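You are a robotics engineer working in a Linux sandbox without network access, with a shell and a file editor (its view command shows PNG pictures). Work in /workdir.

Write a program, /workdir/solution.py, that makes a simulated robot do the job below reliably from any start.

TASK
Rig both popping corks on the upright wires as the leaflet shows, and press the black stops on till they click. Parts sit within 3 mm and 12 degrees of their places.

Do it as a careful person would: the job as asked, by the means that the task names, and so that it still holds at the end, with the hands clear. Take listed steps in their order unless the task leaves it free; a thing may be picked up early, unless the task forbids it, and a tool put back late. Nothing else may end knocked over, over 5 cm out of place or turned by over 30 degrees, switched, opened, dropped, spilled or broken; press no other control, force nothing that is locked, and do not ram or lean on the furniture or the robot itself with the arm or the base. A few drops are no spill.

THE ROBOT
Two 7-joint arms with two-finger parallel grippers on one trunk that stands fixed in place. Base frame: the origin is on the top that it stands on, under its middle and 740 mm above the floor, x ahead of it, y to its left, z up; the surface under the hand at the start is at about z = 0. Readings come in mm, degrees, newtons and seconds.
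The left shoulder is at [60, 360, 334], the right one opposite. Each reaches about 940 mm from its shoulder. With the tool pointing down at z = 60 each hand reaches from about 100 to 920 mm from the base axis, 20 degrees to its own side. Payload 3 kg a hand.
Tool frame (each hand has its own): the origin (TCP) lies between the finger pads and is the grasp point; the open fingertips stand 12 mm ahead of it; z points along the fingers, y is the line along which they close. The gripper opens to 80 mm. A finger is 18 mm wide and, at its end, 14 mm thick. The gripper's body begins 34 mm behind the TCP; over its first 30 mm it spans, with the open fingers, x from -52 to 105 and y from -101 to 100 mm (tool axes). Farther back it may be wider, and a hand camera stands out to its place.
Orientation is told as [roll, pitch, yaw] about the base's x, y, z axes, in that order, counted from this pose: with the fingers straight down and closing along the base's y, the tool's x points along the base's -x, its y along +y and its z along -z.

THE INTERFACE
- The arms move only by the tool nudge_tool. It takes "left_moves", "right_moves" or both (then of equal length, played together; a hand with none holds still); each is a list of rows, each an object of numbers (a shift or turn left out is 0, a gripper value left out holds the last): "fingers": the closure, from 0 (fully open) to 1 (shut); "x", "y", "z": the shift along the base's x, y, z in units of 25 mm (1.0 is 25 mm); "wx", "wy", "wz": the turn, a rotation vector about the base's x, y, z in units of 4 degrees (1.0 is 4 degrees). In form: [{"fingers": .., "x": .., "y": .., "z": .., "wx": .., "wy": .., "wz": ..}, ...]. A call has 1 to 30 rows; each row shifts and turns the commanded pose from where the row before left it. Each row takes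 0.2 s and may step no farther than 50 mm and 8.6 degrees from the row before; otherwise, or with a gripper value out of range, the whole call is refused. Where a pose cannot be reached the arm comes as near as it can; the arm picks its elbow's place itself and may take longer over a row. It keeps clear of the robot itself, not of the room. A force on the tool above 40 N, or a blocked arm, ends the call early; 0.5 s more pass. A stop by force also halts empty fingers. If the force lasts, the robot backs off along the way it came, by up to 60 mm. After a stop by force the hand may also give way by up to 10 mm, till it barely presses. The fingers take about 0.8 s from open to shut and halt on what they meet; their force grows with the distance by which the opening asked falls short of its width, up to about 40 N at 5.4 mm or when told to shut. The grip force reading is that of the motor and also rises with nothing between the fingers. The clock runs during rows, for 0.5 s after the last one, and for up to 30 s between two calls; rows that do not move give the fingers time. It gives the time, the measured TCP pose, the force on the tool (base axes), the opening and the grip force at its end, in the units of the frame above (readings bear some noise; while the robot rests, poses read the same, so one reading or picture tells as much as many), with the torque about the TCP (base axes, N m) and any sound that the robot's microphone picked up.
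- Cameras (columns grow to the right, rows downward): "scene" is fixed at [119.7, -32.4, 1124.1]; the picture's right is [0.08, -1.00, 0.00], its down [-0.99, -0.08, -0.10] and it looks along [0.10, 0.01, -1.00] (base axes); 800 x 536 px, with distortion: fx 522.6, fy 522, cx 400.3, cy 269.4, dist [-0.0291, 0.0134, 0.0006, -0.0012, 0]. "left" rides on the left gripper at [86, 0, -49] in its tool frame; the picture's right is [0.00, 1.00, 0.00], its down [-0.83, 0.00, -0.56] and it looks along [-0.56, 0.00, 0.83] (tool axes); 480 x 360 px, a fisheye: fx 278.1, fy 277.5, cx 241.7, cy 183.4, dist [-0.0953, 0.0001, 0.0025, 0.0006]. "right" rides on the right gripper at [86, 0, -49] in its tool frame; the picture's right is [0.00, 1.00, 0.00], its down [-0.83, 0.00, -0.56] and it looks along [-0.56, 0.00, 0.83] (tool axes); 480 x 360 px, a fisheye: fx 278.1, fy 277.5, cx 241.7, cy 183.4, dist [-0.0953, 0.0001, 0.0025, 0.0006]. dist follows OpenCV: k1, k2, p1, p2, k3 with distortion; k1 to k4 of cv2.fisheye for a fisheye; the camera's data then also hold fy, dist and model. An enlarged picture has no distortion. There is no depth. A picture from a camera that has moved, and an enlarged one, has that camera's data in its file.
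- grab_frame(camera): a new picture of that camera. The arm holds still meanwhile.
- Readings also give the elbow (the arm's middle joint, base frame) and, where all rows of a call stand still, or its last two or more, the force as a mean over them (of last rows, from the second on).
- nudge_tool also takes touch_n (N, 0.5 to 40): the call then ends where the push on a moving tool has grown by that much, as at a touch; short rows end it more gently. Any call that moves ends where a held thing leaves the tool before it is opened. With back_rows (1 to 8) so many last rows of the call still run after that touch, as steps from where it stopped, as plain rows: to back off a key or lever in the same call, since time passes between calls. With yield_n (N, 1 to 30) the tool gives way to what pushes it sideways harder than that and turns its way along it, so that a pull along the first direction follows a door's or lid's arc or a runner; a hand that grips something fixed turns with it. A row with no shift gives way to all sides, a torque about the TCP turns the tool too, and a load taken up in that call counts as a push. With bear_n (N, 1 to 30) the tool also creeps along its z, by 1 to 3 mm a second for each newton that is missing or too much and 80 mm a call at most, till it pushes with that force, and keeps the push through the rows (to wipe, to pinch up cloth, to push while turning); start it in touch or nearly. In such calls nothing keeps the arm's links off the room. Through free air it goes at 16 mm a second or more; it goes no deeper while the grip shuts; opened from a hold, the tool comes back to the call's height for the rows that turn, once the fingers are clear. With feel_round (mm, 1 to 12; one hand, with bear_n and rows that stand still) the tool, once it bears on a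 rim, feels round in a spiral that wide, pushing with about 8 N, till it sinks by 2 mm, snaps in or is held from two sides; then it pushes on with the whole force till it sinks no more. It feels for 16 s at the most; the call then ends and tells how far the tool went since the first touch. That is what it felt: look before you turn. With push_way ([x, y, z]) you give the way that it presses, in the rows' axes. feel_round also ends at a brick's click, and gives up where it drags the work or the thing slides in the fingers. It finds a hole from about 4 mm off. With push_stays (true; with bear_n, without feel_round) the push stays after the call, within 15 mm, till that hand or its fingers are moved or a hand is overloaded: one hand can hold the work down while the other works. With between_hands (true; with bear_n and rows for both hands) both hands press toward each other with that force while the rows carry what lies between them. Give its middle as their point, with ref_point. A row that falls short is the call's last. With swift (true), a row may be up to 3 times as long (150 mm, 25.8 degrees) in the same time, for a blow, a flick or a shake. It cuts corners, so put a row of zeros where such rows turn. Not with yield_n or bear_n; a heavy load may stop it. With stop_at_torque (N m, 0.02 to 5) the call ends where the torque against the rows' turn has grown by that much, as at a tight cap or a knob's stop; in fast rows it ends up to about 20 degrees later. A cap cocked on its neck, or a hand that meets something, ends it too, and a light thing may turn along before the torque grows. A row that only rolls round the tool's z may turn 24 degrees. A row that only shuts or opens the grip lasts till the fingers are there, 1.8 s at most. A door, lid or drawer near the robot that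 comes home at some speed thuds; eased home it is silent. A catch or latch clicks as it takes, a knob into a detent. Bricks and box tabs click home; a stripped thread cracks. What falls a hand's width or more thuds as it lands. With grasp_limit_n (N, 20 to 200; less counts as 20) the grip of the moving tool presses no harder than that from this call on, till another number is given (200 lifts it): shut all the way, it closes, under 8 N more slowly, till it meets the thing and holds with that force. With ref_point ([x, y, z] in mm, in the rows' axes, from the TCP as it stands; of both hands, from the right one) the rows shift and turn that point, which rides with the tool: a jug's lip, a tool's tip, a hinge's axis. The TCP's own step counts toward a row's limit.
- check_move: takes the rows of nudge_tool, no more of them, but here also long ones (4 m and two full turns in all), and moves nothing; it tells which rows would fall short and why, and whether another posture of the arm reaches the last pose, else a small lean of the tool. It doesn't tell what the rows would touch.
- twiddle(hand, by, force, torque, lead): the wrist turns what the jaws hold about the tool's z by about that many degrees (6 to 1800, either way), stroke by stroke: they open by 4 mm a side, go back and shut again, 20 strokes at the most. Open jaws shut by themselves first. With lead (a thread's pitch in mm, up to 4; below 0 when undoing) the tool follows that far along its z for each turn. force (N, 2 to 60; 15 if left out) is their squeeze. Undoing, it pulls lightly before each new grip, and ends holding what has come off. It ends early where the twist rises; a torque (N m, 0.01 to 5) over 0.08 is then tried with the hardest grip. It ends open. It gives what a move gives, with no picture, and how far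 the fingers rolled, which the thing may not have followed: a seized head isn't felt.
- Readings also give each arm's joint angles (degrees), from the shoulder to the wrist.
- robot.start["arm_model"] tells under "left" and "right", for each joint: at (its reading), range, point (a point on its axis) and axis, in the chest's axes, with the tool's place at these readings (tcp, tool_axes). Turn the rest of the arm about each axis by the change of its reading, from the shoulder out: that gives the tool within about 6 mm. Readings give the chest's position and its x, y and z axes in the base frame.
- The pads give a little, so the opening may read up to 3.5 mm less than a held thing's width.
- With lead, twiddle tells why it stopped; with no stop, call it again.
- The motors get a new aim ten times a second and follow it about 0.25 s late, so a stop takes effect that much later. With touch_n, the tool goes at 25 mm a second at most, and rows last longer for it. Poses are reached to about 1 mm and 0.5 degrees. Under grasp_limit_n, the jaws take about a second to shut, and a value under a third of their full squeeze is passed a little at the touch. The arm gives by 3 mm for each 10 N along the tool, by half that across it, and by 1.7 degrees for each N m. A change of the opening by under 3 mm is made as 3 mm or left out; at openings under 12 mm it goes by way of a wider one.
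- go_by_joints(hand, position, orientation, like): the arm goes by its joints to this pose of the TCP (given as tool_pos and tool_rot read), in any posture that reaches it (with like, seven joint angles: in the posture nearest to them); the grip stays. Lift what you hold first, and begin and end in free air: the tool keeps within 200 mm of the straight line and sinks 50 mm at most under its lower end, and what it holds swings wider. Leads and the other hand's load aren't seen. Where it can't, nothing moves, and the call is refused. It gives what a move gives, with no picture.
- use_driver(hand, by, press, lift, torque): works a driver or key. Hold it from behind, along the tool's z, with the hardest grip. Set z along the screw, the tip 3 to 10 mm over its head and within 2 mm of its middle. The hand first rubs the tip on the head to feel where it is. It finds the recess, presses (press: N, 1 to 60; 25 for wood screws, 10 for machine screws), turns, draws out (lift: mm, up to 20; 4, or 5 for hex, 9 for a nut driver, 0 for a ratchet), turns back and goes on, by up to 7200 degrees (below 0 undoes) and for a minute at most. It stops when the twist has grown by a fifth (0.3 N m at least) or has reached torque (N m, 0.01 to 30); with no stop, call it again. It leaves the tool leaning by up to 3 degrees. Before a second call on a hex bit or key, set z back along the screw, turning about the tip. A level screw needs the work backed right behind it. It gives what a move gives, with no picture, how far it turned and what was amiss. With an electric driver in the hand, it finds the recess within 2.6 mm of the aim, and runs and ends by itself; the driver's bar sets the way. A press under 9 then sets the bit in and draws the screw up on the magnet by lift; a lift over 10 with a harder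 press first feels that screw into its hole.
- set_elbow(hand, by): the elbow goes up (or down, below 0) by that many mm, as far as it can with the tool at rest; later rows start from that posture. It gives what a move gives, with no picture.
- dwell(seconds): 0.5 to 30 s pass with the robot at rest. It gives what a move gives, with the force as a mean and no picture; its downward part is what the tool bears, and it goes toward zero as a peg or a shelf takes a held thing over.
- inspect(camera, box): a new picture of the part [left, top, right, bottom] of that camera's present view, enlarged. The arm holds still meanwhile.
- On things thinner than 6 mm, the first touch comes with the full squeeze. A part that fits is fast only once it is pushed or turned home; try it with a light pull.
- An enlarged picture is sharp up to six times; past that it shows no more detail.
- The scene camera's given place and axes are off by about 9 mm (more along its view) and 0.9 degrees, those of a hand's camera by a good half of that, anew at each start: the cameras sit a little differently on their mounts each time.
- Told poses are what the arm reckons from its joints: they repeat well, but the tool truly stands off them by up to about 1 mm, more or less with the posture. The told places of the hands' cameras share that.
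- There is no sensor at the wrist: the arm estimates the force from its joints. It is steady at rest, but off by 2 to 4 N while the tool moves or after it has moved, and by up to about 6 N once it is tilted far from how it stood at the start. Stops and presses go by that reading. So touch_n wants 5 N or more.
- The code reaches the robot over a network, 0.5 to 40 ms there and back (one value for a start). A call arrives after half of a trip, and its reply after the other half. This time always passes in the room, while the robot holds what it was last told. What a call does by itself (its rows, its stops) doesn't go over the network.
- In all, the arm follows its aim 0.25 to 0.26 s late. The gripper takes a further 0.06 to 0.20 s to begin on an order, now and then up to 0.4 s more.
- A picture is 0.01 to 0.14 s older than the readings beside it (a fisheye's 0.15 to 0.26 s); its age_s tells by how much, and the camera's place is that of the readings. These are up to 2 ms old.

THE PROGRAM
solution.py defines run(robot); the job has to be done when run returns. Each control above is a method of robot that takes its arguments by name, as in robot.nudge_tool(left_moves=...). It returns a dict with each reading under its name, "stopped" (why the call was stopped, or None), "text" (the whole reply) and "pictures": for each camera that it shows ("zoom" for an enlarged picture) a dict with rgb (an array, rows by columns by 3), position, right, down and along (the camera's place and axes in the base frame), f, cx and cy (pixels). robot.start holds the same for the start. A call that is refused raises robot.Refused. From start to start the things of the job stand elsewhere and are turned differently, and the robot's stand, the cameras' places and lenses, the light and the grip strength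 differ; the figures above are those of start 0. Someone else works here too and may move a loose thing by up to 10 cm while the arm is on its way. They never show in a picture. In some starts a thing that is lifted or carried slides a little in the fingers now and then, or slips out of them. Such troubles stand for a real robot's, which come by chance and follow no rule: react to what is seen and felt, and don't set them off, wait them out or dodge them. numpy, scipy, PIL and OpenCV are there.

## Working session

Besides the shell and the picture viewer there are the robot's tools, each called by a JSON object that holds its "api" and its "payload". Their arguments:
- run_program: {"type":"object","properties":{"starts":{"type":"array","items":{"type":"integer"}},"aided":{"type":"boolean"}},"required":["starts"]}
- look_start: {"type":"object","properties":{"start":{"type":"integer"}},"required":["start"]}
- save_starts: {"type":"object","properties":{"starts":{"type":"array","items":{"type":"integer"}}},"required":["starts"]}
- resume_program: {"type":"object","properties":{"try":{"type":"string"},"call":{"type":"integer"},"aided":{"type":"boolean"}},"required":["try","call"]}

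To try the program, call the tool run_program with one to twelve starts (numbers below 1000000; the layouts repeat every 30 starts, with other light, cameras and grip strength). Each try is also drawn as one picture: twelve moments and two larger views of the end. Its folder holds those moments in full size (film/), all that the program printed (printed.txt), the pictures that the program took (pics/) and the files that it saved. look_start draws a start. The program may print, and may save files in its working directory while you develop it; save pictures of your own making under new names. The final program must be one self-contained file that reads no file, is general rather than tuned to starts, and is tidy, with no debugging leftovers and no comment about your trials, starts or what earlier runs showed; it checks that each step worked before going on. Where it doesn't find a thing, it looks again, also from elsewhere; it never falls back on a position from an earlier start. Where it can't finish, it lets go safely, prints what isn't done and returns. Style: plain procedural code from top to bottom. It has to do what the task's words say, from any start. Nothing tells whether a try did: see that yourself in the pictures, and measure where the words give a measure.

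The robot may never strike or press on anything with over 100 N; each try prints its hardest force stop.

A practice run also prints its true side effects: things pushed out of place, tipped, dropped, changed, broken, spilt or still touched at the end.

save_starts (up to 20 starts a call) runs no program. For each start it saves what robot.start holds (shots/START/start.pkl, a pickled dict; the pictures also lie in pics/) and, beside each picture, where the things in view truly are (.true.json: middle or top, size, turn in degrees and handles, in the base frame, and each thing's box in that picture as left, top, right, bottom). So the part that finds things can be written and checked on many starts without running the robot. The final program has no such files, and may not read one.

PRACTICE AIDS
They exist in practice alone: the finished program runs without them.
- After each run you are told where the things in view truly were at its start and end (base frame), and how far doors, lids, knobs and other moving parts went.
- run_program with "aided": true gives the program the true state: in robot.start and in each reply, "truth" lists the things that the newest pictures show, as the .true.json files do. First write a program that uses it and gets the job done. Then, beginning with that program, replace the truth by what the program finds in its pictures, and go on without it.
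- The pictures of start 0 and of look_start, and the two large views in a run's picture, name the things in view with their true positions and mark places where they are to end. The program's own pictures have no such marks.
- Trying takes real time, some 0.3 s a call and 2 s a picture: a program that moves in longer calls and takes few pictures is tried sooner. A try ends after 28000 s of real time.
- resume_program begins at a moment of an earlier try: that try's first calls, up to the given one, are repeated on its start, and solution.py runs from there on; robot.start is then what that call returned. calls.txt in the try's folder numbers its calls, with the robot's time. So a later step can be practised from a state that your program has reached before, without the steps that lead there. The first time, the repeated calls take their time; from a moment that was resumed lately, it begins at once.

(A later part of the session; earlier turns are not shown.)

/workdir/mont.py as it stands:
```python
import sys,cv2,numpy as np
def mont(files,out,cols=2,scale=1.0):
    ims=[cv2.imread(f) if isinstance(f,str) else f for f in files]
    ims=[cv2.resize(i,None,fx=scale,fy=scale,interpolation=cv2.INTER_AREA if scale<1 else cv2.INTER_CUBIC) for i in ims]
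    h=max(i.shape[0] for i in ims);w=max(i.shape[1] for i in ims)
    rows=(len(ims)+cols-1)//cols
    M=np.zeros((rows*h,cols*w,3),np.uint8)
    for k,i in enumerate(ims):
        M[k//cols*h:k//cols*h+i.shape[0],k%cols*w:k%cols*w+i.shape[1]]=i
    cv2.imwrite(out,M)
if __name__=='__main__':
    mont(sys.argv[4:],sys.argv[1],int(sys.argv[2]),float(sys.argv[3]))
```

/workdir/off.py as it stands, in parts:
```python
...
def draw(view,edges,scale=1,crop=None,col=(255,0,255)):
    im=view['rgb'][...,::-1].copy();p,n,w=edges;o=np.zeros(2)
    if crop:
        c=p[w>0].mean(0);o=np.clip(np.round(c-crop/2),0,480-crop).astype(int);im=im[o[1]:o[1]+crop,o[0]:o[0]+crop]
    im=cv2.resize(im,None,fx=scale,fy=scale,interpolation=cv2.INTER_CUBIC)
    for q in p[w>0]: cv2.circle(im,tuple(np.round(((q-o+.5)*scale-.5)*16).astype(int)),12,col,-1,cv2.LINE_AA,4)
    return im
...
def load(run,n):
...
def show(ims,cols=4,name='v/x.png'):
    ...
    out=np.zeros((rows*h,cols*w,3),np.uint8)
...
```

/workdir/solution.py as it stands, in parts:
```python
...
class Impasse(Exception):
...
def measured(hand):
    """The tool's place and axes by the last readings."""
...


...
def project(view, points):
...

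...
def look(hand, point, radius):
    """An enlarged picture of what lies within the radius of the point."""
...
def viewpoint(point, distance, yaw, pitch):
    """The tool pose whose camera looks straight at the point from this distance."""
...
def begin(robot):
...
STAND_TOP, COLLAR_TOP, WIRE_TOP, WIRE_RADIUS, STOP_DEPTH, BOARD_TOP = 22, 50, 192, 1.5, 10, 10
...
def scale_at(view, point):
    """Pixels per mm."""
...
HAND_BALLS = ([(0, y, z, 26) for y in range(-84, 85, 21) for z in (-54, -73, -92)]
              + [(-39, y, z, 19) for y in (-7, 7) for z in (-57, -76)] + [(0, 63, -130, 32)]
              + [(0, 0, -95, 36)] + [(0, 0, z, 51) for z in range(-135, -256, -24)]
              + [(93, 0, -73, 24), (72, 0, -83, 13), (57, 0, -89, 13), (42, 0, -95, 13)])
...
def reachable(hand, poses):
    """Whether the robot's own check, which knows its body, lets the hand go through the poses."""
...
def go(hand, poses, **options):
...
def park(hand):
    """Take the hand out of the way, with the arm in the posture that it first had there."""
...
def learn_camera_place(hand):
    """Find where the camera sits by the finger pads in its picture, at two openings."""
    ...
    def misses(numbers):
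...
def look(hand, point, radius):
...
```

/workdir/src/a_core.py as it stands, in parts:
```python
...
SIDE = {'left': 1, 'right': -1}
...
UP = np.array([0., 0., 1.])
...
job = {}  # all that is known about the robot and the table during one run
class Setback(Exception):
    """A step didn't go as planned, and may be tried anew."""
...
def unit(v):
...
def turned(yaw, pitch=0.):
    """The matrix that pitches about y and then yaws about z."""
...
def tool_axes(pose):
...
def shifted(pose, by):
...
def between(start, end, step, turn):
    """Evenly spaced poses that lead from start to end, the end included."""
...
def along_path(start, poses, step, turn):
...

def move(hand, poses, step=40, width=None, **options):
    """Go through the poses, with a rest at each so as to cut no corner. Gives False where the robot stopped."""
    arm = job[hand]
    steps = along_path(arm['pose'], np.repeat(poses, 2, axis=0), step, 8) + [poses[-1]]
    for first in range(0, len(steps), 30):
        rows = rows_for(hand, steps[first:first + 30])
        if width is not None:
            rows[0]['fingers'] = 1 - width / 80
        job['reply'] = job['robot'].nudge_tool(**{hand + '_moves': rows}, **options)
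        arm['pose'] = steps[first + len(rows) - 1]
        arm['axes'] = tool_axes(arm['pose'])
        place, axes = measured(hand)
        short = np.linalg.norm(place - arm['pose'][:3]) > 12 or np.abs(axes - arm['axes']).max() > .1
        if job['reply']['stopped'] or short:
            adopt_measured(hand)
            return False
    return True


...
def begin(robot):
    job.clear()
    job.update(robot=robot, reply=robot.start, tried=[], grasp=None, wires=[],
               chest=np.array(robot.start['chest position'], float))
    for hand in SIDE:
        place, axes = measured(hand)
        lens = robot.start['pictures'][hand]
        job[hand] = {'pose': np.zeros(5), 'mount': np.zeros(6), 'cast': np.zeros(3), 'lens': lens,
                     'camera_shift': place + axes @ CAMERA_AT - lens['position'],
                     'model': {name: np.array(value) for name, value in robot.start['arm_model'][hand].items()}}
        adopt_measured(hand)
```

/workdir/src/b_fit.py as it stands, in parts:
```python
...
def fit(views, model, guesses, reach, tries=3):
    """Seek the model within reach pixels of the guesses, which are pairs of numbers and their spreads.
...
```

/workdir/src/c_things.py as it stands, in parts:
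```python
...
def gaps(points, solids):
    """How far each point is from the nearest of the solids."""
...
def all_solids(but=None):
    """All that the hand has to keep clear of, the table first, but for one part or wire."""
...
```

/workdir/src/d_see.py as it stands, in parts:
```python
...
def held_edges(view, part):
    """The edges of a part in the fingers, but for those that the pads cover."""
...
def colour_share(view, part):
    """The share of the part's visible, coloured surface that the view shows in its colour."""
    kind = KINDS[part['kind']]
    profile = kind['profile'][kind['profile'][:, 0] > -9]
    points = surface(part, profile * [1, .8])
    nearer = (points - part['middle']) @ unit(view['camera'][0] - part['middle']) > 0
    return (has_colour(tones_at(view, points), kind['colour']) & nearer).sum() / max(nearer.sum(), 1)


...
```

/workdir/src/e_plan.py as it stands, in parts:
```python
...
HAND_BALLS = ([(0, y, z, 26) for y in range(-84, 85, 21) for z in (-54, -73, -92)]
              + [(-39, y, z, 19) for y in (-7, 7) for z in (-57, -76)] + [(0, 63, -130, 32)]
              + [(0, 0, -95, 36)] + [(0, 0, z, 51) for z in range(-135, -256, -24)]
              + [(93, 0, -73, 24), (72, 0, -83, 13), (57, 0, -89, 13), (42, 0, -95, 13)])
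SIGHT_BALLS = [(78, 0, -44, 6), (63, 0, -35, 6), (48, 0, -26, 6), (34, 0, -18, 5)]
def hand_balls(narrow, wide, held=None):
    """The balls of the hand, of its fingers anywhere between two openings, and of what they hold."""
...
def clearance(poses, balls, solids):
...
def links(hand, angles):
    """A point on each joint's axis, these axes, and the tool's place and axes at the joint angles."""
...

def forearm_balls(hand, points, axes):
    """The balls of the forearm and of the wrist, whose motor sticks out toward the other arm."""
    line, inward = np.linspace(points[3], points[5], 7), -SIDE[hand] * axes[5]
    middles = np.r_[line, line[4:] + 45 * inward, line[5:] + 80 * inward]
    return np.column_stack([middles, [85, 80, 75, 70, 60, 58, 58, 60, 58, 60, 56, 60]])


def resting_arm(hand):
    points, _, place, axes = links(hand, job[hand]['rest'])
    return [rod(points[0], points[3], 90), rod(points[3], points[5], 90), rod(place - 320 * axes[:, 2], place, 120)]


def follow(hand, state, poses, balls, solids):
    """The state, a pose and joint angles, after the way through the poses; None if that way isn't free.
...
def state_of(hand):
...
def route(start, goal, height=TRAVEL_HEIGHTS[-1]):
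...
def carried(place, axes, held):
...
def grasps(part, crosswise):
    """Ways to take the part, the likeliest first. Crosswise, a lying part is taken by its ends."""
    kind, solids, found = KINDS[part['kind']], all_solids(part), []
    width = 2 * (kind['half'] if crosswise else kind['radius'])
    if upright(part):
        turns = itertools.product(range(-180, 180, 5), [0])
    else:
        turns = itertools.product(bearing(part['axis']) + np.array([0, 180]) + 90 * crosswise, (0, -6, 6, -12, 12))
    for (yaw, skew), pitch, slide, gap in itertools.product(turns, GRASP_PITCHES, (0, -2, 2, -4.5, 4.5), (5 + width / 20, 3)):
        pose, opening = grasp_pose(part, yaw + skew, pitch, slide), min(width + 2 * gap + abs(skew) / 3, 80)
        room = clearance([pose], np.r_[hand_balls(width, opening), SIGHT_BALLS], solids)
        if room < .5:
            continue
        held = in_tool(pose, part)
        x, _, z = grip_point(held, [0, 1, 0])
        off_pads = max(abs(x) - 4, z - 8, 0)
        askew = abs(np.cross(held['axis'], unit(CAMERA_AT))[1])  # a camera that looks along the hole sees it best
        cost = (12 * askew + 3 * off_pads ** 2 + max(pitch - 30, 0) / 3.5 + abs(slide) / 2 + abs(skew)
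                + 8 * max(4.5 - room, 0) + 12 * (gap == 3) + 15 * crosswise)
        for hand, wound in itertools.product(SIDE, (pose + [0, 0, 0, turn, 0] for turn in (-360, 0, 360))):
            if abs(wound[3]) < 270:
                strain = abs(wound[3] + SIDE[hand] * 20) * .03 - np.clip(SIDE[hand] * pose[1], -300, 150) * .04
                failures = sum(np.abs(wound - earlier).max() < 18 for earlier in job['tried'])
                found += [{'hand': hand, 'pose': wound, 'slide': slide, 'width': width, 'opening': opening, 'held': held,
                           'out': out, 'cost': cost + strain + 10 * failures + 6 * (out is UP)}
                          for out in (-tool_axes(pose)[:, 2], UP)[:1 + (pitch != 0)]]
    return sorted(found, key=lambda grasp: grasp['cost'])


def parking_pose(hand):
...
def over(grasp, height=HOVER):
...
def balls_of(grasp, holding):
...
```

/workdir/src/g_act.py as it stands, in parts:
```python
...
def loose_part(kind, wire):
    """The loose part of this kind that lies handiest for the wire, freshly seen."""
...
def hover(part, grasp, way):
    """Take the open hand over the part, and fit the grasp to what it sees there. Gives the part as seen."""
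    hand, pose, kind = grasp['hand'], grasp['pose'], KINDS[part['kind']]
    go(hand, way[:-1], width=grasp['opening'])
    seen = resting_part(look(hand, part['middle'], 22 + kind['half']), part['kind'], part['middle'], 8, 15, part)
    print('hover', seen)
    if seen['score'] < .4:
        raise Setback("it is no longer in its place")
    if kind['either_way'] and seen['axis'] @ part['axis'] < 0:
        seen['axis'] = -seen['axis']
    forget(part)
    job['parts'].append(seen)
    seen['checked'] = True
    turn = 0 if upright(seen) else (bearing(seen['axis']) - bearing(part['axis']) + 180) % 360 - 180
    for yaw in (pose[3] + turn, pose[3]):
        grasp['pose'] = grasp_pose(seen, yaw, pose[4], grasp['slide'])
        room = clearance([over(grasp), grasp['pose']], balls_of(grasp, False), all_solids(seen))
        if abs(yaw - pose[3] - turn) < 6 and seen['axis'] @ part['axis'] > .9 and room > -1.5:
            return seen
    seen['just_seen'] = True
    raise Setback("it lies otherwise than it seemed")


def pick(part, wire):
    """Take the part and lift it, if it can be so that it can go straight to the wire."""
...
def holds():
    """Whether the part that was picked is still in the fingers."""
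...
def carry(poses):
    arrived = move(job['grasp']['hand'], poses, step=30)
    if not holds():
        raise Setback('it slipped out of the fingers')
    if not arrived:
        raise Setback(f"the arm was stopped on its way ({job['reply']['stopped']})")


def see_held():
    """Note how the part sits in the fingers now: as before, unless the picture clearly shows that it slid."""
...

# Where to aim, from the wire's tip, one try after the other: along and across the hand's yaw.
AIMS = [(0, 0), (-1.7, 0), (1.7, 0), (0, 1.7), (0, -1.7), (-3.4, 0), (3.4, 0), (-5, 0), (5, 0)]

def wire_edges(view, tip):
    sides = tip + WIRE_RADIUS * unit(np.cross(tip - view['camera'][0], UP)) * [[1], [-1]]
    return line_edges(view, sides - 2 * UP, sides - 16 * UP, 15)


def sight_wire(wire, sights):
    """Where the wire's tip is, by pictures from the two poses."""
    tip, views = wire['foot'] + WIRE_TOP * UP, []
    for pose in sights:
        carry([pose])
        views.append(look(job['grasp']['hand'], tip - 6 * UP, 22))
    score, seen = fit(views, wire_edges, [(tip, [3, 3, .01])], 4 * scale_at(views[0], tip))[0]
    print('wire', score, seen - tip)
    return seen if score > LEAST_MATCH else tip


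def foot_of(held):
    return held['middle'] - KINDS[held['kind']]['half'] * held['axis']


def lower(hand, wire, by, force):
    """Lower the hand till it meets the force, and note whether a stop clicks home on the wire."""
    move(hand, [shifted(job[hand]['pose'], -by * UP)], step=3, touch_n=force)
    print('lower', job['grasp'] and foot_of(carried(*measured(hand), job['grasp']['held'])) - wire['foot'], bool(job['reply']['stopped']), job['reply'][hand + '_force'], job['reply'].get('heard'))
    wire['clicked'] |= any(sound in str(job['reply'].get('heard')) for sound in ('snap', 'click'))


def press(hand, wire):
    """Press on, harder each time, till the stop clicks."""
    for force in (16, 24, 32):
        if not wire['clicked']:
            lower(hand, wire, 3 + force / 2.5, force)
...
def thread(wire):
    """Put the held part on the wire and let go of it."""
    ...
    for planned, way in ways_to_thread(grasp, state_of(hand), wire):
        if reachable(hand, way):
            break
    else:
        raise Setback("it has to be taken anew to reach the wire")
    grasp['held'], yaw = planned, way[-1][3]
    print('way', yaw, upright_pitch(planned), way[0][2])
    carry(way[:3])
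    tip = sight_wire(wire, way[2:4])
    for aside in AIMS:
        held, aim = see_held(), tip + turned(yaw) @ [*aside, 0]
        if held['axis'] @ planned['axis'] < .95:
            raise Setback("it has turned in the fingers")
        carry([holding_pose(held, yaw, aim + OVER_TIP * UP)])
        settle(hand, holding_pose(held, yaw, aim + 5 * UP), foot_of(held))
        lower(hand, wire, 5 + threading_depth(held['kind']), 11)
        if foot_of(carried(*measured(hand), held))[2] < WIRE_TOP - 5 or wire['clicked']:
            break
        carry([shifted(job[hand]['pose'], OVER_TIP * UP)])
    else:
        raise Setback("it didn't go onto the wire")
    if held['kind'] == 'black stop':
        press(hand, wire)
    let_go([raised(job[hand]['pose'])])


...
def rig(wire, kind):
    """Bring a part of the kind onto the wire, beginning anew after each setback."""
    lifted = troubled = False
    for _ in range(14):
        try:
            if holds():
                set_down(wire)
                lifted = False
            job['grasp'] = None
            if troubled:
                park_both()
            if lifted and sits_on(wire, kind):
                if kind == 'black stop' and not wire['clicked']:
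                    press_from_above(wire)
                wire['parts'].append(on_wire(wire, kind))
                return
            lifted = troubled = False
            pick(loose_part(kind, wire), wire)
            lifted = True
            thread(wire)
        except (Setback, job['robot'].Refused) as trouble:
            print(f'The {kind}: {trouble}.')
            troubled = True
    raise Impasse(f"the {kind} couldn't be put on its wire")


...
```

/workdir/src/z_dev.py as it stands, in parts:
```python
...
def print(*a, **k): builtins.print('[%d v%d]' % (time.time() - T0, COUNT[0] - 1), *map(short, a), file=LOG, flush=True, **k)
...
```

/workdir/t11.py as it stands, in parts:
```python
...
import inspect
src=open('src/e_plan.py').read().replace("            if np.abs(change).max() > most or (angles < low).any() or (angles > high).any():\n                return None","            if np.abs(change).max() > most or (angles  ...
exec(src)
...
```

View /workdir/v/x.png

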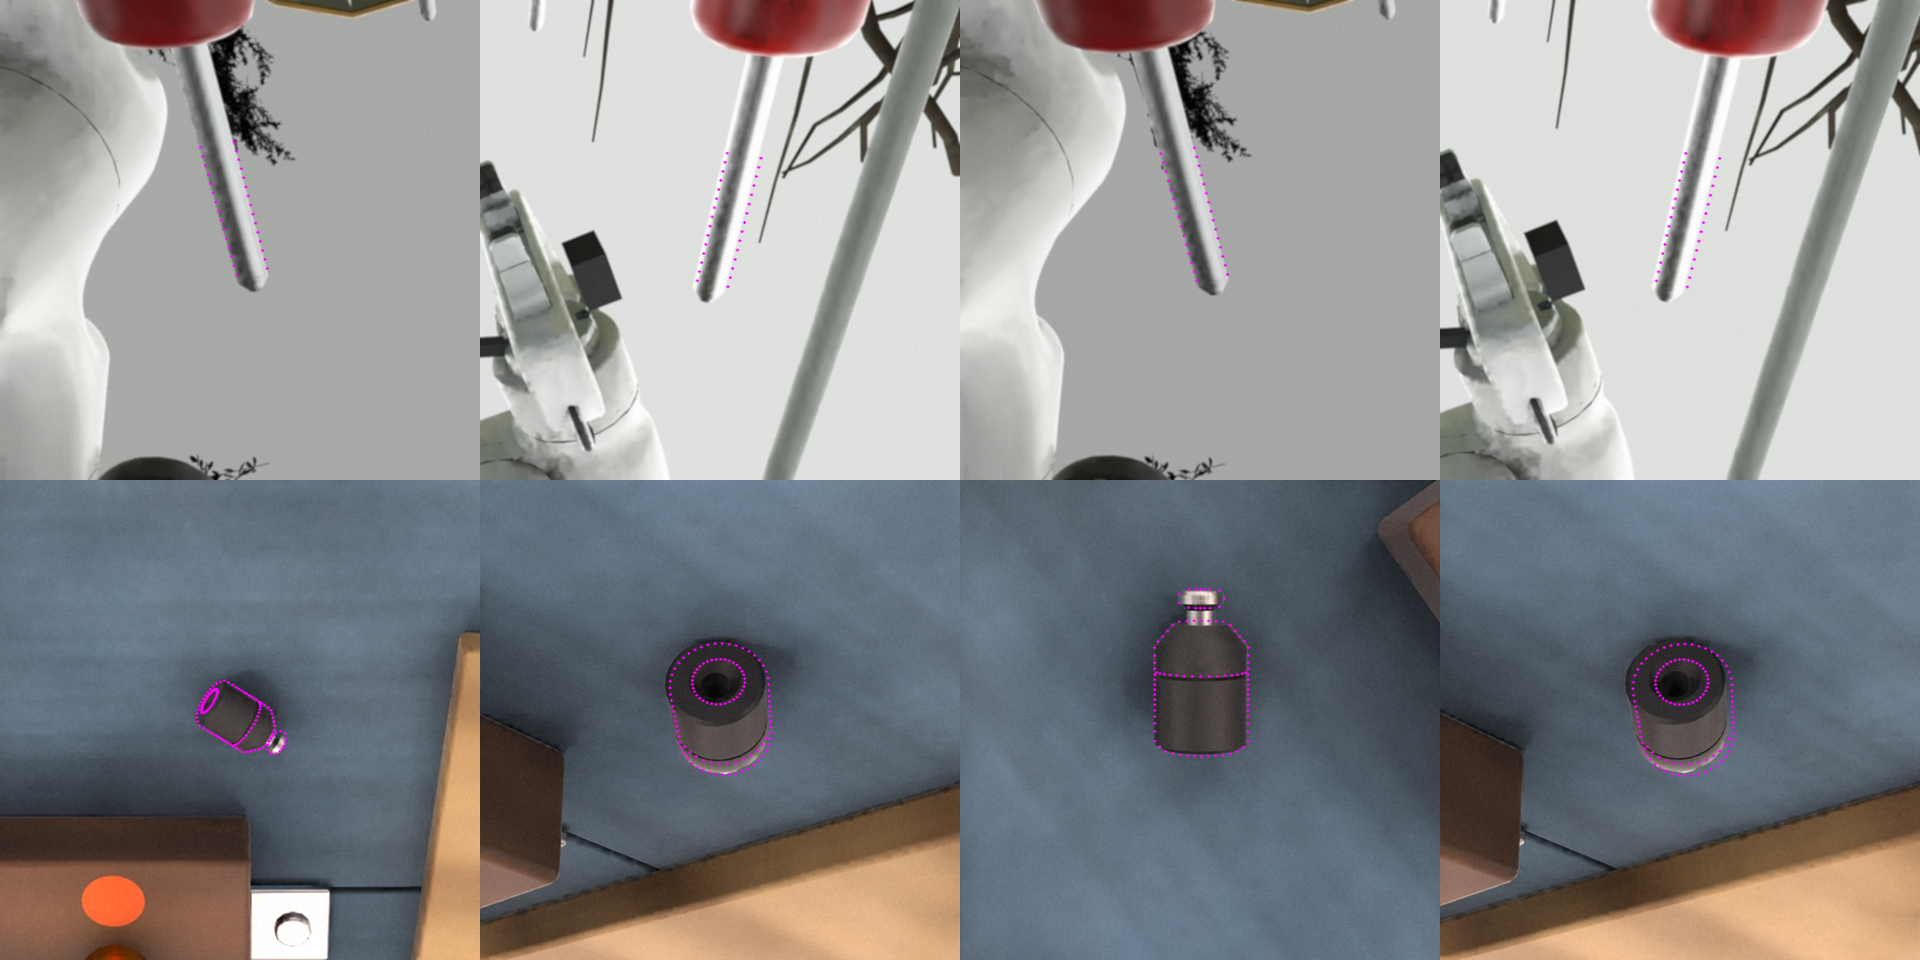

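```bash
cd /workdir && cat > t33.py <<'EOF'
exec(open('off.py').read())
ims=[]
for n in (108,110,116,124):
    v=load('019_start1',n);held=job['grasp']['held']
    def part_of(x): return dict(held,middle=x[:3],axis=turned(x[4],x[3])[:,2])
    m=lambda view,x: held_edges(view,carried(view['place'],view['axes'],part_of(x)))
    b=np.r_[held['middle'],np.degrees(np.arctan2(*held['axis'][::2])),0]
    s,x=fit([v],m,[(b,[.3,2,.3,1,4])],12)[0];print(n,s,x)
    ims.append(draw(v,m(v,b),1.5,320))
show(ims,4)
v=load('019_start6',112)
for px in ((240,250),(240,230),(210,250),(240,160),(100,100),(300,450),(40,350)): print(px,v['tones'][px[1]-3:px[1]+4,px[0]-3:px[0]+4].mean((0,1)))
EOF
OMP_NUM_THREADS=1 python t33.py; for s in 1 2 4 6; do grep -A1 " held " runs/019_start$s/log.txt | grep -c "lower.*True"; done
```

```text
108 1.0534473401312925 [ -3.15   0.13   6.74 -89.87  -0.53]
110 0.9008731686159539 [ -3.19   0.19   6.77 -89.99  -1.03]
116 0.8495666511982176 [ -3.26   0.18   6.79 -90.5   -0.99]
124 1.03639828129737 [ -3.38   0.11   7.29 -89.96  -0.73]
(240, 250) [0.03 0.02 4.51]
(240, 230) [-0.01 -0.01  4.  ]
(210, 250) [0.04 0.03 4.37]
(240, 160) [-0.11 -0.08  3.91]
(100, 100) [-0.19 -0.13  4.73]
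(300, 450) [0.18 0.26 5.15]
(40, 350) [0.23 0.13 4.  ]
9
0
0
0
```

View /workdir/v/x.png

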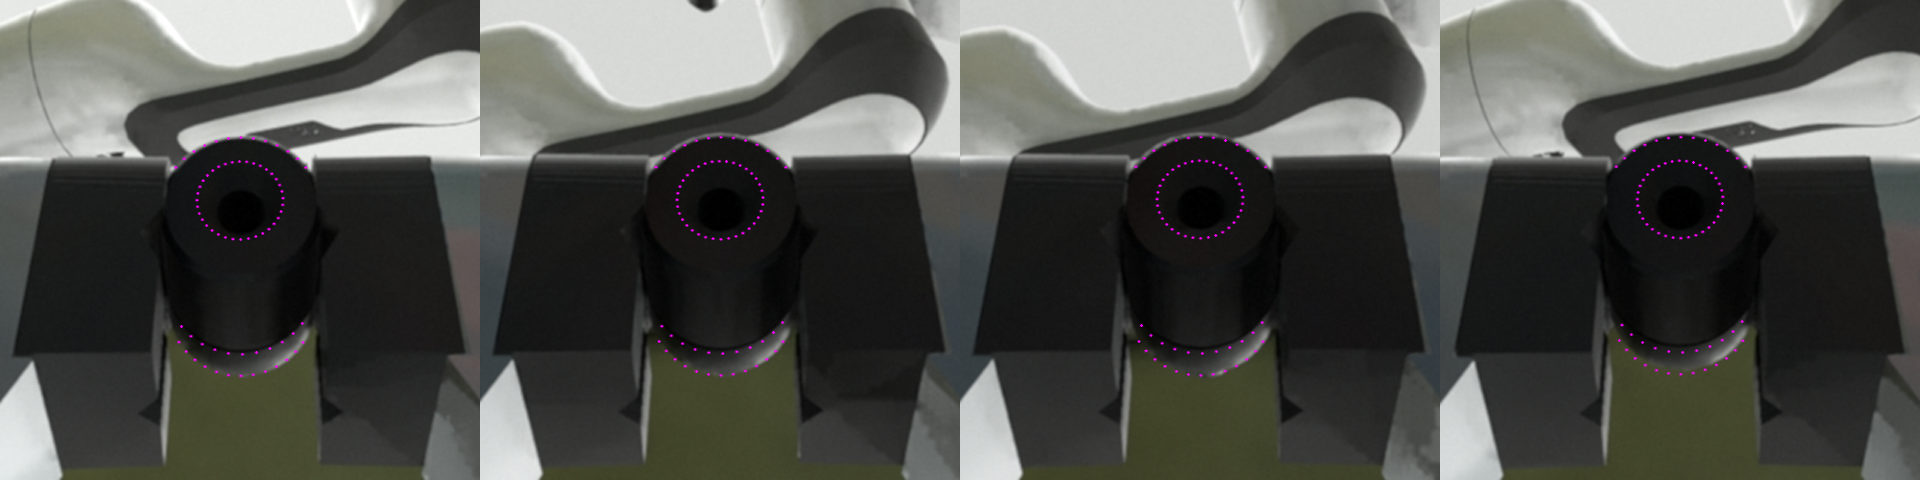

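```bash
cd /workdir && python - <<'EOF'
p='src/e_plan.py';s=open(p).read()
a=s.index('def forearm_balls');b=s.index('def resting_arm')
s=s[:a]+'''def forearm_balls(hand, points, axes):
    """The balls of the forearm, whose last motor sticks out toward the other arm, and of the wrist."""
    line, inward = np.linspace(points[3], points[5], 7), -SIDE[hand] * axes[5]
    wrist = points[5] + (points[6] - points[5] - axes[6] * (axes[6] @ (points[6] - points[5]))) / 2
    middles = np.r_[line, line[4:] + 45 * inward, line[5:] + 80 * inward, [wrist]]
    return np.column_stack([middles, [85, 80, 75, 70, 62, 60, 62, 64, 62, 66, 60, 66, 66]])


'''+s[b:]
s=s.replace("np.abs(wound - earlier).max() < 18","np.abs(wound - earlier).max() < 22").replace("10 * failures","20 * failures")
open(p,'w').write(s)
p='src/d_see.py';s=open(p).read()
s=s.replace("nearer = (points - part['middle']) @ unit(","nearer = (points - points.mean((0, 1))) @ unit(").replace("max(nearer.sum(), 1)","nearer.sum()")
open(p,'w').write(s)
EOF
cat > t34.py <<'EOF'
exec(open('off.py').read())
def trace(hand,state,poses,opening,but=None):
    angles=state[1];S=all_solids(but);H=hand_balls(14,opening);out=[]
    for p in along_path(state[0],poses,8,2):
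        for _ in range(2):
            points, axes, place, frame = links(hand, angles)
            error = np.r_[(p[:3] - place) / 1000, np.cross(frame.T, tool_axes(p).T).sum(0) / 2]
            J = np.r_[np.cross(axes, place - points).T / 1000, axes.T]
            angles = angles+np.degrees(J.T @ np.linalg.solve(J @ J.T + 1e-5 * np.eye(6), error))
        F=forearm_balls(hand,points,axes);g=gaps(F[:,:3],S)-F[:,3]
        out.append((g.min(),g.argmin(),clearance([p],H,S),p,angles))
    return out
def near(pt): return min(job['parts'],key=lambda p:np.linalg.norm(p['middle']-pt[:3]))
if __name__=='__main__':
  for run,n,g,d in (('2',83,[496.6,-40.91,15.64,205,20],[-.75,-1.6,41.9]),('2',86,[502.97,-39.22,13.3,10,0],[1,.7,12.8]),('2',89,[496.28,-40.71,15.64,200,20],[.1,-4.9,22]),('2',110,[502.78,-39.36,13.3,10,0],[1.5,.7,10.9]),('6',58,[479,-64,13.3,-20,0],[1.8,.7,7.1]),('4',41,[469.15,-16,14.7,20,10],[2.7,1.4,5.2]),('6',116,[271.6,120.65,16.15,234.8,30],[-9.2,-9.4,20.4])):
    v=load('019_start'+run,n);g=np.array(g,float);part=near(g);t=trace('right',state_of('right'),[shifted(g,d)],25,part)
    t2=trace('right',(parking_pose('right'),job['right']['rest']),route(parking_pose('right'),job['right']['pose'],170),25,part)
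    print(run,n,'fore gap at stop %.1f ball %d hand %.1f'%t[-1][:3],'| predicted-actual angles',(t2[-1][4]-v['angles']['right']).round())
  for run,n,g,out,h in (('2',48,[305.87,-61.46,14.68,20,10],[.16,.06,.98],170),('6',40,[226.57,-80.68,16.15,60,30],[.25,.43,.87],110)):
    v=load('019_start'+run,n);g=np.array(g,float);P=parking_pose('right')
    t=trace('right',(P,job['right']['rest']),route(P,shifted(g,60*np.array(out)),h),25,near(g))
    e=min(t,key=lambda e:e[0]);print(run,n,'min fore %.1f ball %d hand %.1f'%e[:3],e[3],'min hand',min(e[2] for e in t))
EOF
OMP_NUM_THREADS=1 python t34.py
```

```text
2 83 fore gap at stop -9.9 ball 9 hand 5.4 | predicted-actual angles [  9.   0.  -7.   2.  17.  -3. -14.]
2 86 fore gap at stop -13.9 ball 11 hand 5.9 | predicted-actual angles [-1.  0.  1.  0. -2. -1.  1.]
2 89 fore gap at stop -6.5 ball 9 hand 10.6 | predicted-actual angles [ 12.  -0. -11.   3.  17.  -4. -13.]
2 110 fore gap at stop -15.1 ball 11 hand 6.2 | predicted-actual angles [ 0.  0. -1.  1. -3. -2.  3.]
6 58 fore gap at stop -15.0 ball 11 hand 6.9 | predicted-actual angles [-8. -0.  7.  0. -6. -0.  4.]
4 41 fore gap at stop -14.5 ball 11 hand 6.6 | predicted-actual angles [ 2. -0. -2.  0.  2. -0. -1.]
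6 116 fore gap at stop -17.9 ball 11 hand 4.6 | predicted-actual angles [-5. -0.  4.  1.  3.  1. -5.]
2 48 min fore 51.8 ball 12 hand 8.3 [315.47 -57.86  73.48  20.    10.  ] min hand 8.306946846441242
6 40 min fore 33.4 ball 12 hand 11.0 [241.57 -54.88  68.35  60.    30.  ] min hand 11.0312661644357
```

```bash
cd /workdir && ls runs/017*/ runs/017*/pics | head -60; tail -32 runs/017*/solution.py
```

```text
runs/017_start0/:
calls.txt
film
film.png
log.txt
pics
printed.txt
solution.py
views

runs/017_start0/pics:
000_left.json
000_left.png
000_right.json
000_right.png
000_scene.json
000_scene.png
007_zoom.json
007_zoom.png
009_zoom.json
009_zoom.png
015_zoom.json
015_zoom.png
016_zoom.json
016_zoom.png
020_zoom.json
020_zoom.png
021_zoom.json
021_zoom.png
025_zoom.json
025_zoom.png
026_zoom.json
026_zoom.png
029_zoom.json
029_zoom.png
030_zoom.json
030_zoom.png
034_zoom.json
034_zoom.png
035_zoom.json
035_zoom.png
038_zoom.json
038_zoom.png
039_zoom.json
039_zoom.png
    pickle.dump(d, open('views/%03d.pkl' % COUNT[0], 'wb')); COUNT[0] += 1
    return v
LAST = {}
_tones_of = tones_of
def tones_of(rgb, cast):
    LAST['rgb'] = rgb; return _tones_of(rgb, cast)
_run = run
class Spy:
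    def __init__(self, robot): self.r = robot
    def __getattr__(self, name):
        f = getattr(self.r, name)
        if name != 'inspect': return f
        def g(**k):
            r = f(**k); LAST['truth'] = r.get('truth'); return r
        return g
def run(robot):
    try: _run(Spy(robot))
    except Exception: print(traceback.format_exc())
    print('END', job['reply']['clock'])
def _run(robot):
    begin(robot)
    for hand in SIDE: park(hand)
    learn_camera_place('right')
    P=np.array([420.,130,430])
    go('right',[viewpoint(P+[0,0,60],330,90,-56)])
    for yaw,pitch in ((0,0),(90,0),(-90,0),(-170,0),(-90,-60),(-90,-88)):
        poses=[np.r_[P,yaw,pitch]]
        if reachable('left',poses):
            go('left',poses,width=30)
            for c,r in (((20,0,-50),130),((0,0,-170),240)):
                look('right',P+tool_axes(poses[0])@c,r)
                pickle.dump(measured('left'),open('views/m%03d.pkl'%(COUNT[0]-1),'wb'))
```

```bash
cd /workdir && cat src/*.py > solution.py && cat >> solution.py <<'EOF'
def _run(robot):
    begin(robot)
    for hand in SIDE: park(hand)
    learn_camera_place('left')
    P=np.array([420.,-130,430])
    go('left',[viewpoint(P+[0,0,60],330,-90,-56)])
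    for yaw,pitch in ((0,0),(90,0),(-90,0),(170,0),(90,-60)):
        poses=[np.r_[P,yaw,pitch]]
        if reachable('right',poses):
            go('right',poses,width=30)
            for c,r in (((20,0,-70),130),((0,0,-190),240)):
                look('left',P+tool_axes(poses[0])@c,r)
                pickle.dump(measured('right'),open('views/m%03d.pkl'%(COUNT[0]-1),'wb'))
EOF
```

```text
(no output)
```

{"api": "run_program", "payload": {"starts": [0], "aided": true}}

```text
start 0: the program ran to its end; ended at 37 s after 31 calls; force stops 0; side effects: none; picture: runs/020_start0/film.png
truly, at the start (base frame, mm): egg weight middle [254.0, 246.0, 11.0], turned -106.0 degrees; brass bead middle [362.0, -431.0, 7.0], turned 117.0 degrees; orange popping cork middle [546.0, -227.0, 33.0], turned 45.0 degrees; red bead middle [165.0, -229.0, 7.0], turned 94.0 degrees; egg weight middle [514.0, 166.0, 11.0], turned 99.0 degrees; brass bead middle [330.0, -109.0, 7.0], turned -175.0 degrees; green popping cork middle [137.0, 75.0, 33.0], turned 79.0 degrees; blue bead middle [205.0, 235.0, 7.0], turned 49.0 degrees; line stop middle [249.0, 18.0, 7.0], turned 19.0 degrees; line stop middle [520.0, -141.0, 7.0], turned 87.0 degrees; cork peg board middle [380.0, 225.0, 9.0], turned -90.0 degrees; cork leaflet middle [669.0, 81.0, 133.0], turned -85.0 degrees; bead peg board middle [380.0, -245.0, 9.0], turned -90.0 degrees
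truly, at the end (base frame, mm): egg weight middle [254.0, 246.0, 11.0], turned -106.0 degrees; brass bead middle [362.0, -431.0, 7.0], turned 117.0 degrees; orange popping cork middle [546.0, -227.0, 33.0], turned 45.0 degrees; red bead middle [165.0, -229.0, 7.0], turned 94.0 degrees; egg weight middle [514.0, 166.0, 11.0], turned 99.0 degrees; brass bead middle [330.0, -109.0, 7.0], turned -175.0 degrees; green popping cork middle [137.0, 75.0, 33.0], turned 79.0 degrees; blue bead middle [205.0, 235.0, 7.0], turned 49.0 degrees; line stop middle [249.0, 18.0, 7.0], turned 19.0 degrees; line stop middle [520.0, -141.0, 7.0], turned 87.0 degrees; bead peg board middle [380.0, -245.0, 9.0], turned -90.0 degrees
```

```bash
cd /workdir && cat src/*.py > solution.py && cat > t35.py <<'EOF'
exec(open('off.py').read())
ims=[]
for f in sorted(glob.glob('runs/020_start0/views/m*.pkl')):
    n=int(f[-7:-4]);v=load(20,n);P,A=pickle.load(open(f,'rb'));im=v['rgb'][...,::-1].copy()
    H=np.array(HAND_BALLS,float);H[:,1]*=-1;H=H[(H[:,2]<-100)|(H[:,0]!=0)|(abs(H[:,1])>80)];H[:,:3]=P+H[:,:3]@A.T
    pts,ax,_,_=links('right',state_of('right')[1])
    for B,col in ((H,(0,200,0)),(forearm_balls('right',pts,ax)[4:],(0,0,255))):
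        for b in B: cv2.circle(im,tuple(project(v,b[:3]).round().astype(int)),int(b[3]*scale_at(v,b[:3])),col,1,cv2.LINE_AA)
    ims.append(im)
print(len(ims));show(ims[:8],4)
EOF
OMP_NUM_THREADS=1 python t35.py
```

```text
10
```

View /workdir/v/x.png

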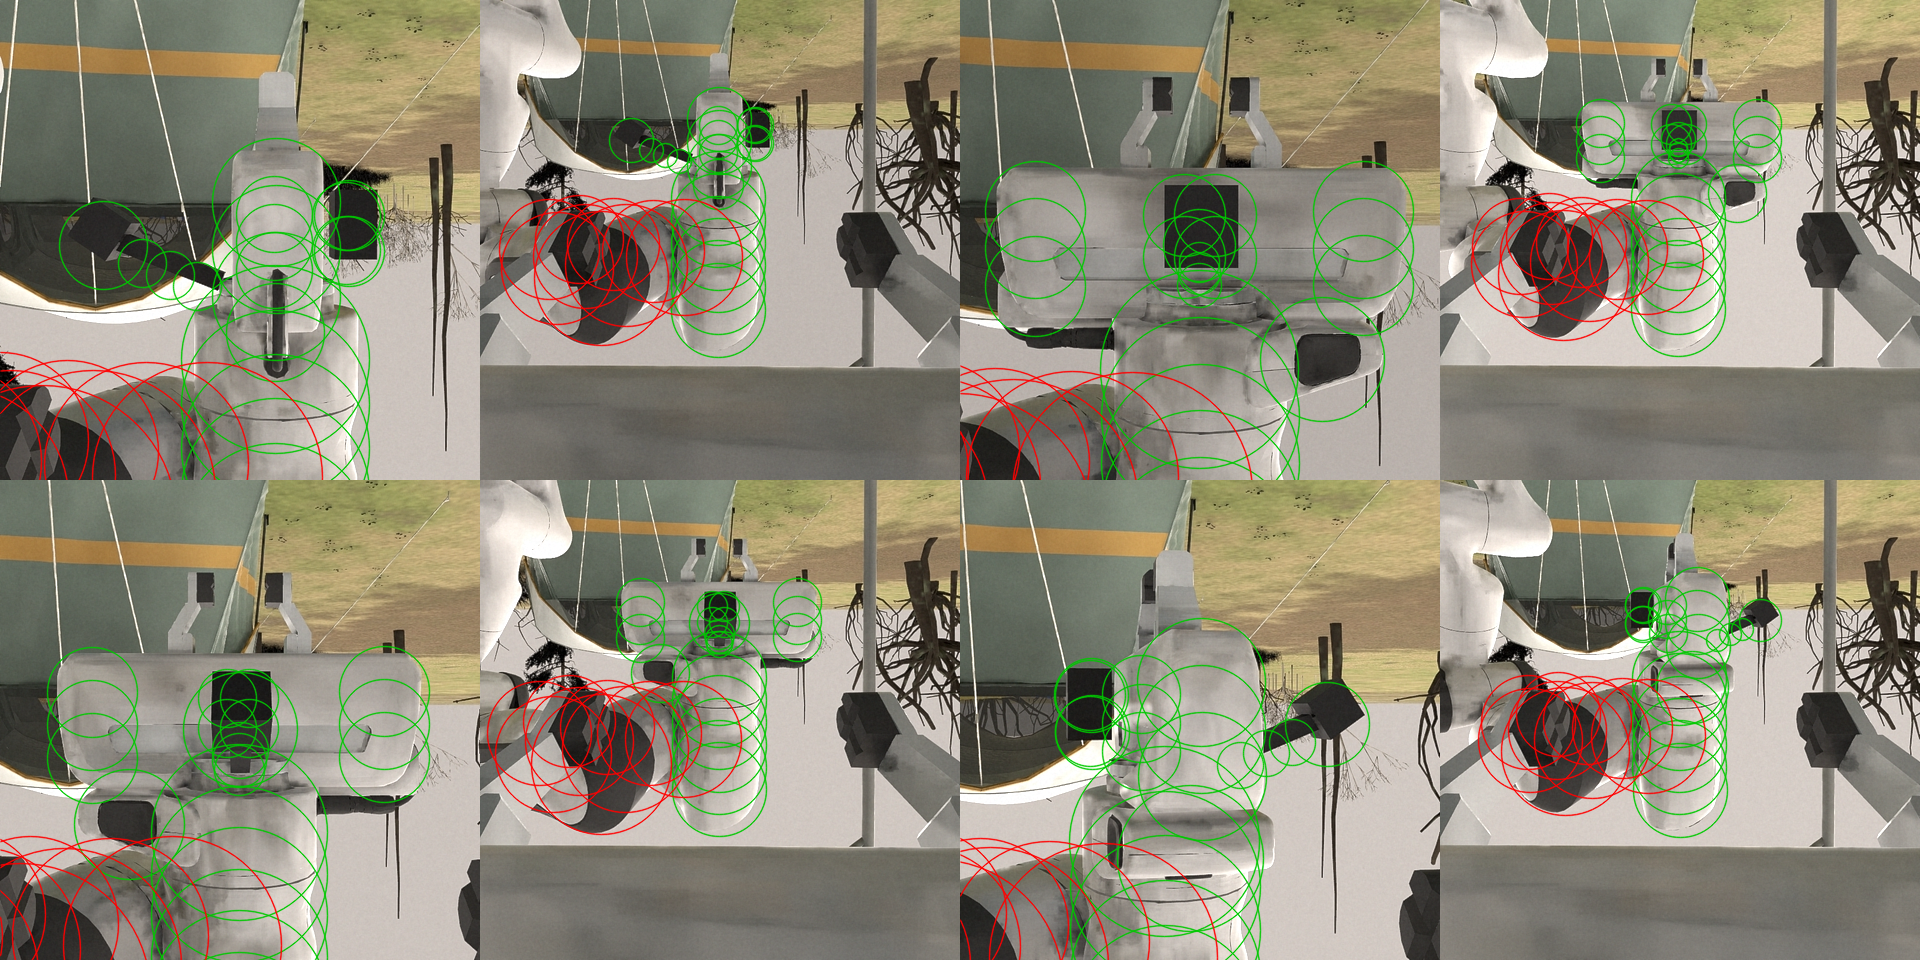

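```bash
cd /workdir && cat > t36.py <<'EOF'
import numpy as np
rng=np.random.default_rng(0)
T=np.arange(-6,6.1,.25);A=np.array([[x,y] for x in T for y in T])
HEX=sorted(([1.8*(i+j/2),1.8*j*.866] for i in range(-4,5) for j in range(-4,5)),key=lambda p:round(np.hypot(*p),2))
def bayes(t):
    offs=[np.linalg.norm(A-f[:2],axis=1) for a,f in t]
    lv=[0*A[:,0]]+[f[2]+np.maximum(3.4-o,0) for (a,f),o in zip(t,offs)]
    c=(A**2).sum(1)/6+np.var(lv,axis=0)*len(lv)*2+sum(8*(np.linalg.norm(A-a,axis=1)<1.5) for a,f in t)
    return A[c.argmin()]
def hexa(t): return np.array(HEX[len(t)])
for err in (1.8,2.7,4,5):
  for name,f in (('hex',hexa),('bayes',bayes)):
    N=[]
    for k in range(300):
        a=rng.uniform(0,7);c=err*np.array([np.cos(a),np.sin(a)]);lev=rng.normal(-.6,.7);t=[]
        for n in range(1,20):
            aim=f(t);p=aim+rng.normal(0,.4,2);r=np.linalg.norm(p-c)
            if r<1.35: break
            if r<3.4: p=p+(c-p)/r*rng.uniform(0,.7)
            t.append((aim,np.r_[p+rng.normal(0,.3,2),lev-max(3.4-np.linalg.norm(p-c),0)+rng.normal(0,.35)]))
        N.append(n)
    print(err,name,np.mean(N).round(1),(np.array(N)>9).mean().round(2))
EOF
OMP_NUM_THREADS=1 python t36.py
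```

```text
1.8 hex 4.2 0.01
1.8 bayes 2.9 0.0
2.7 hex 6.7 0.23
2.7 bayes 3.9 0.0
4 hex 13.8 0.84
4 bayes 5.9 0.04
5 hex 18.3 0.99
5 bayes 7.9 0.18
```

```bash
cd /workdir && python - <<'EOF'
def sub(p,*pairs):
    s=open(p).read()
    for a,b in pairs:
        assert a in s,(p,a)
        s=s.replace(a,b)
    open(p,'w').write(s)
sub('src/e_plan.py',("""              + [(-39, y, z, 19) for y in (-7, 7) for z in (-57, -76)] + [(0, 63, -130, 32)]
""","""              + [(-39, y, z, 19) for y in (-7, 7) for z in (-57, -76)]
              + [(x, y, -129, 29) for x in (-12, 12) for y in (-67, 67)]
"""))
sub('src/a_core.py',('''def move(hand, poses, step=40, width=None, **options):
    """Go through the poses, with a rest at each so as to cut no corner. Gives False where the robot stopped."""
    arm = job[hand]
    steps = along_path(arm['pose'], np.repeat(poses, 2, axis=0), step, 8) + [poses[-1]]
''','''def move(hand, poses, step=20, width=None, **options):
    """Go through the poses, with a rest at each so as to cut no corner. Gives False where the robot stopped.

    High over the table the hand goes fast, and lower down by this step a row.
    """
    arm, steps = job[hand], []
    for pose in along_path(arm['pose'], np.repeat(poses, 2, axis=0), 40, 8) + [poses[-1]]:
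        steps += between(steps[-1] if steps else arm['pose'], pose, step, 5) if pose[2] < 280 else [pose]
'''),("'cast': np.zeros(3), 'lens': lens,","'cast': np.zeros(3), 'lens': lens,\n                     'wire_offset': np.zeros(3),"))
s=open('src/g_act.py').read()
a=s.index('# Where to aim');b=s.index('def wire_edges')
s=s[:a]+'''FUNNEL_RADIUS = 3.4


'''+s[b:]
a=s.index('def sight_wire');b=s.index('def foot_of')
s=s[:a]+'''def sight_wire(wire, sights):
    """Where the wire's tip is for the holding hand, by pictures from the two poses as far as they are clear."""
    hand, views = job['grasp']['hand'], []
    tip = wire['foot'] + WIRE_TOP * UP + job[hand]['wire_offset']
    for pose in sights:
        carry([pose])
        views.append(look(hand, tip - 6 * UP, 22))
    score, seen = fit(views, wire_edges, [(tip, [3, 3, .01])], 4 * scale_at(views[0], tip))[0]
    print('wire', score, seen - wire['foot'], job[hand]['wire_offset'])
    change = (seen - tip) * np.clip((score - .5) / .25, 0, 1)
    job[hand]['wire_offset'] += change / 2
    return tip + change


def next_aim(misses):
    """Where to aim, from the tip as seen. Each miss is an aim and the place where the part's foot came to rest.

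    The nearer the tip is to the middle of the funnel in that foot, the deeper the part sinks.
    """
    aims = np.array([[x, y, 0] for x in range(-20, 21) for y in range(-20, 21)]) / 4
    levels = [aims[:, 2]] + [foot[2] + np.maximum(FUNNEL_RADIUS - np.hypot(*(aims - foot).T[:2]), 0) for _, foot in misses]
    tried = sum(np.linalg.norm(aims - aim, axis=1) < 1.5 for aim, _ in misses)
    return aims[((aims ** 2).sum(1) / 6 + 2 * len(levels) * np.var(levels, axis=0) + 8 * tried).argmin()]


'''+s[b:]
open('src/g_act.py','w').write(s)
sub('src/g_act.py',('''    tip = sight_wire(wire, way[2:4])
    for aside in AIMS:
        held, aim = see_held(), tip + turned(yaw) @ [*aside, 0]
''','''    tip, misses = sight_wire(wire, way[2:4]), []
    for _ in range(9):
        held, aim = see_held(), tip + next_aim(misses)
'''),('''        if foot_of(carried(*measured(hand), held))[2] < WIRE_TOP - 5 or wire['clicked']:
            break
''','''        foot = foot_of(carried(*measured(hand), held))
        if foot[2] < WIRE_TOP - 5 or wire['clicked']:
            break
        misses.append((aim - tip, foot - tip))
'''),("arrived = move(job['grasp']['hand'], poses, step=30)","arrived = move(job['grasp']['hand'], poses)"),
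('''        room = clearance([over(grasp), grasp['pose']], balls_of(grasp, False), all_solids(seen))
        if abs(yaw - pose[3] - turn) < 6 and seen['axis'] @ part['axis'] > .9 and room > -1.5:
            return seen
    seen['just_seen'] = True
    raise Setback("it lies otherwise than it seemed")
''','''        balls = balls_of(grasp, False) - [0, 0, 0, 1.5]
        if (abs(yaw - pose[3] - turn) < 6 and seen['axis'] @ part['axis'] > .9
                and follow(hand, state_of(hand), [over(grasp, 25), grasp['pose']], balls, all_solids(seen))):
            return seen
    seen['just_seen'] = True
    raise Setback("from close by, the grasp doesn't fit")
'''),
("    for _ in range(14):\n        try:\n            if holds():","    for tries_left in range(16, -1, -1):\n        try:\n            if holds():"),
('''            lifted = troubled = False
            pick(loose_part(kind, wire), wire)
            lifted = True
            thread(wire)
''','''            lifted = troubled = False
            if tries_left:
                pick(loose_part(kind, wire), wire)
                lifted = True
                thread(wire)
'''))
EOF
cat src/*.py > solution.py; export OMP_NUM_THREADS=1; (python t22.py $(seq 0 14) & python t22.py $(seq 15 29); wait) | sort -n
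```

```text
Still running in the background as job /tmp/bash_jobs.1000/a49b69d41161 (pid 5936).
```

```bash
cat /tmp/bash_jobs.1000/a49b69d41161/std*
```

```text
0 31s  OTHER[black [ 520. -141.] r [ 87. -25.] c-3]
1 24s 
2 39s  NONE[red bead [498. -41.  7.] [0. 0. 1.]]
3 26s  OTHER[black [459. -30.] l [-148. -25.] c6]
4 34s 
5 28s 
6 21s  OTHER[black [274. 124.] l [-126.  30.] c10]
7 54s  [black [ 210. -299.] l [-31. 30.] c38]
8 30s  [green [441. 76.] r [22. 10.] c38] OTHER[black [ 458. -100.] r [-35. 30.] c22]
9 33s  [green [189. 192.] r [235. 20.] c23] [black [ 395. -152.] r [136.  0.] c34]
10 16s  OTHER[black [213. -35.] l [ 36. -12.] c7]
11 25s  OTHER[black [403. 55.] l [-177. -25.] c18]
12 39s 
13 22s  [black [424. -79.] r [71. 0.] c31]
14 31s  [black [ 306. -117.] l [-126.  30.] c33]
15 94s  OTHER[orang [480. -8.] r [27. 20.] c8]
16 27s 
17 69s  [brass [183. 401.] r [-30. 40.] c23]
18 113s  NONE[brass bead [385. 61.  6.] [0. 0. 1.]] OTHER[black [ 209. -272.] r [ 0. 40.] c10]
19 21s 
20 28s 
21 25s  [blue [422. 40.] l [-122. -25.] c34] OTHER[black [473. -56.] r [130. -25.] c6]
22 55s  [black [396. -36.] l [-125.  10.] c35] OTHER[black [ 413. -209.] r [ 6. 20.] c9]
23 47s 
24 26s 
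25 40s 
26 46s  OTHER[black [468. -36.] l [-133. -25.] c6] [black [ 128. -106.] l [-241.  20.] c29]
27 34s 
28 25s  [green [522. 272.] l [97. 55.] c38]
29 30s  OTHER[black [ 182. -247.] l [14. 10.] c19]
```

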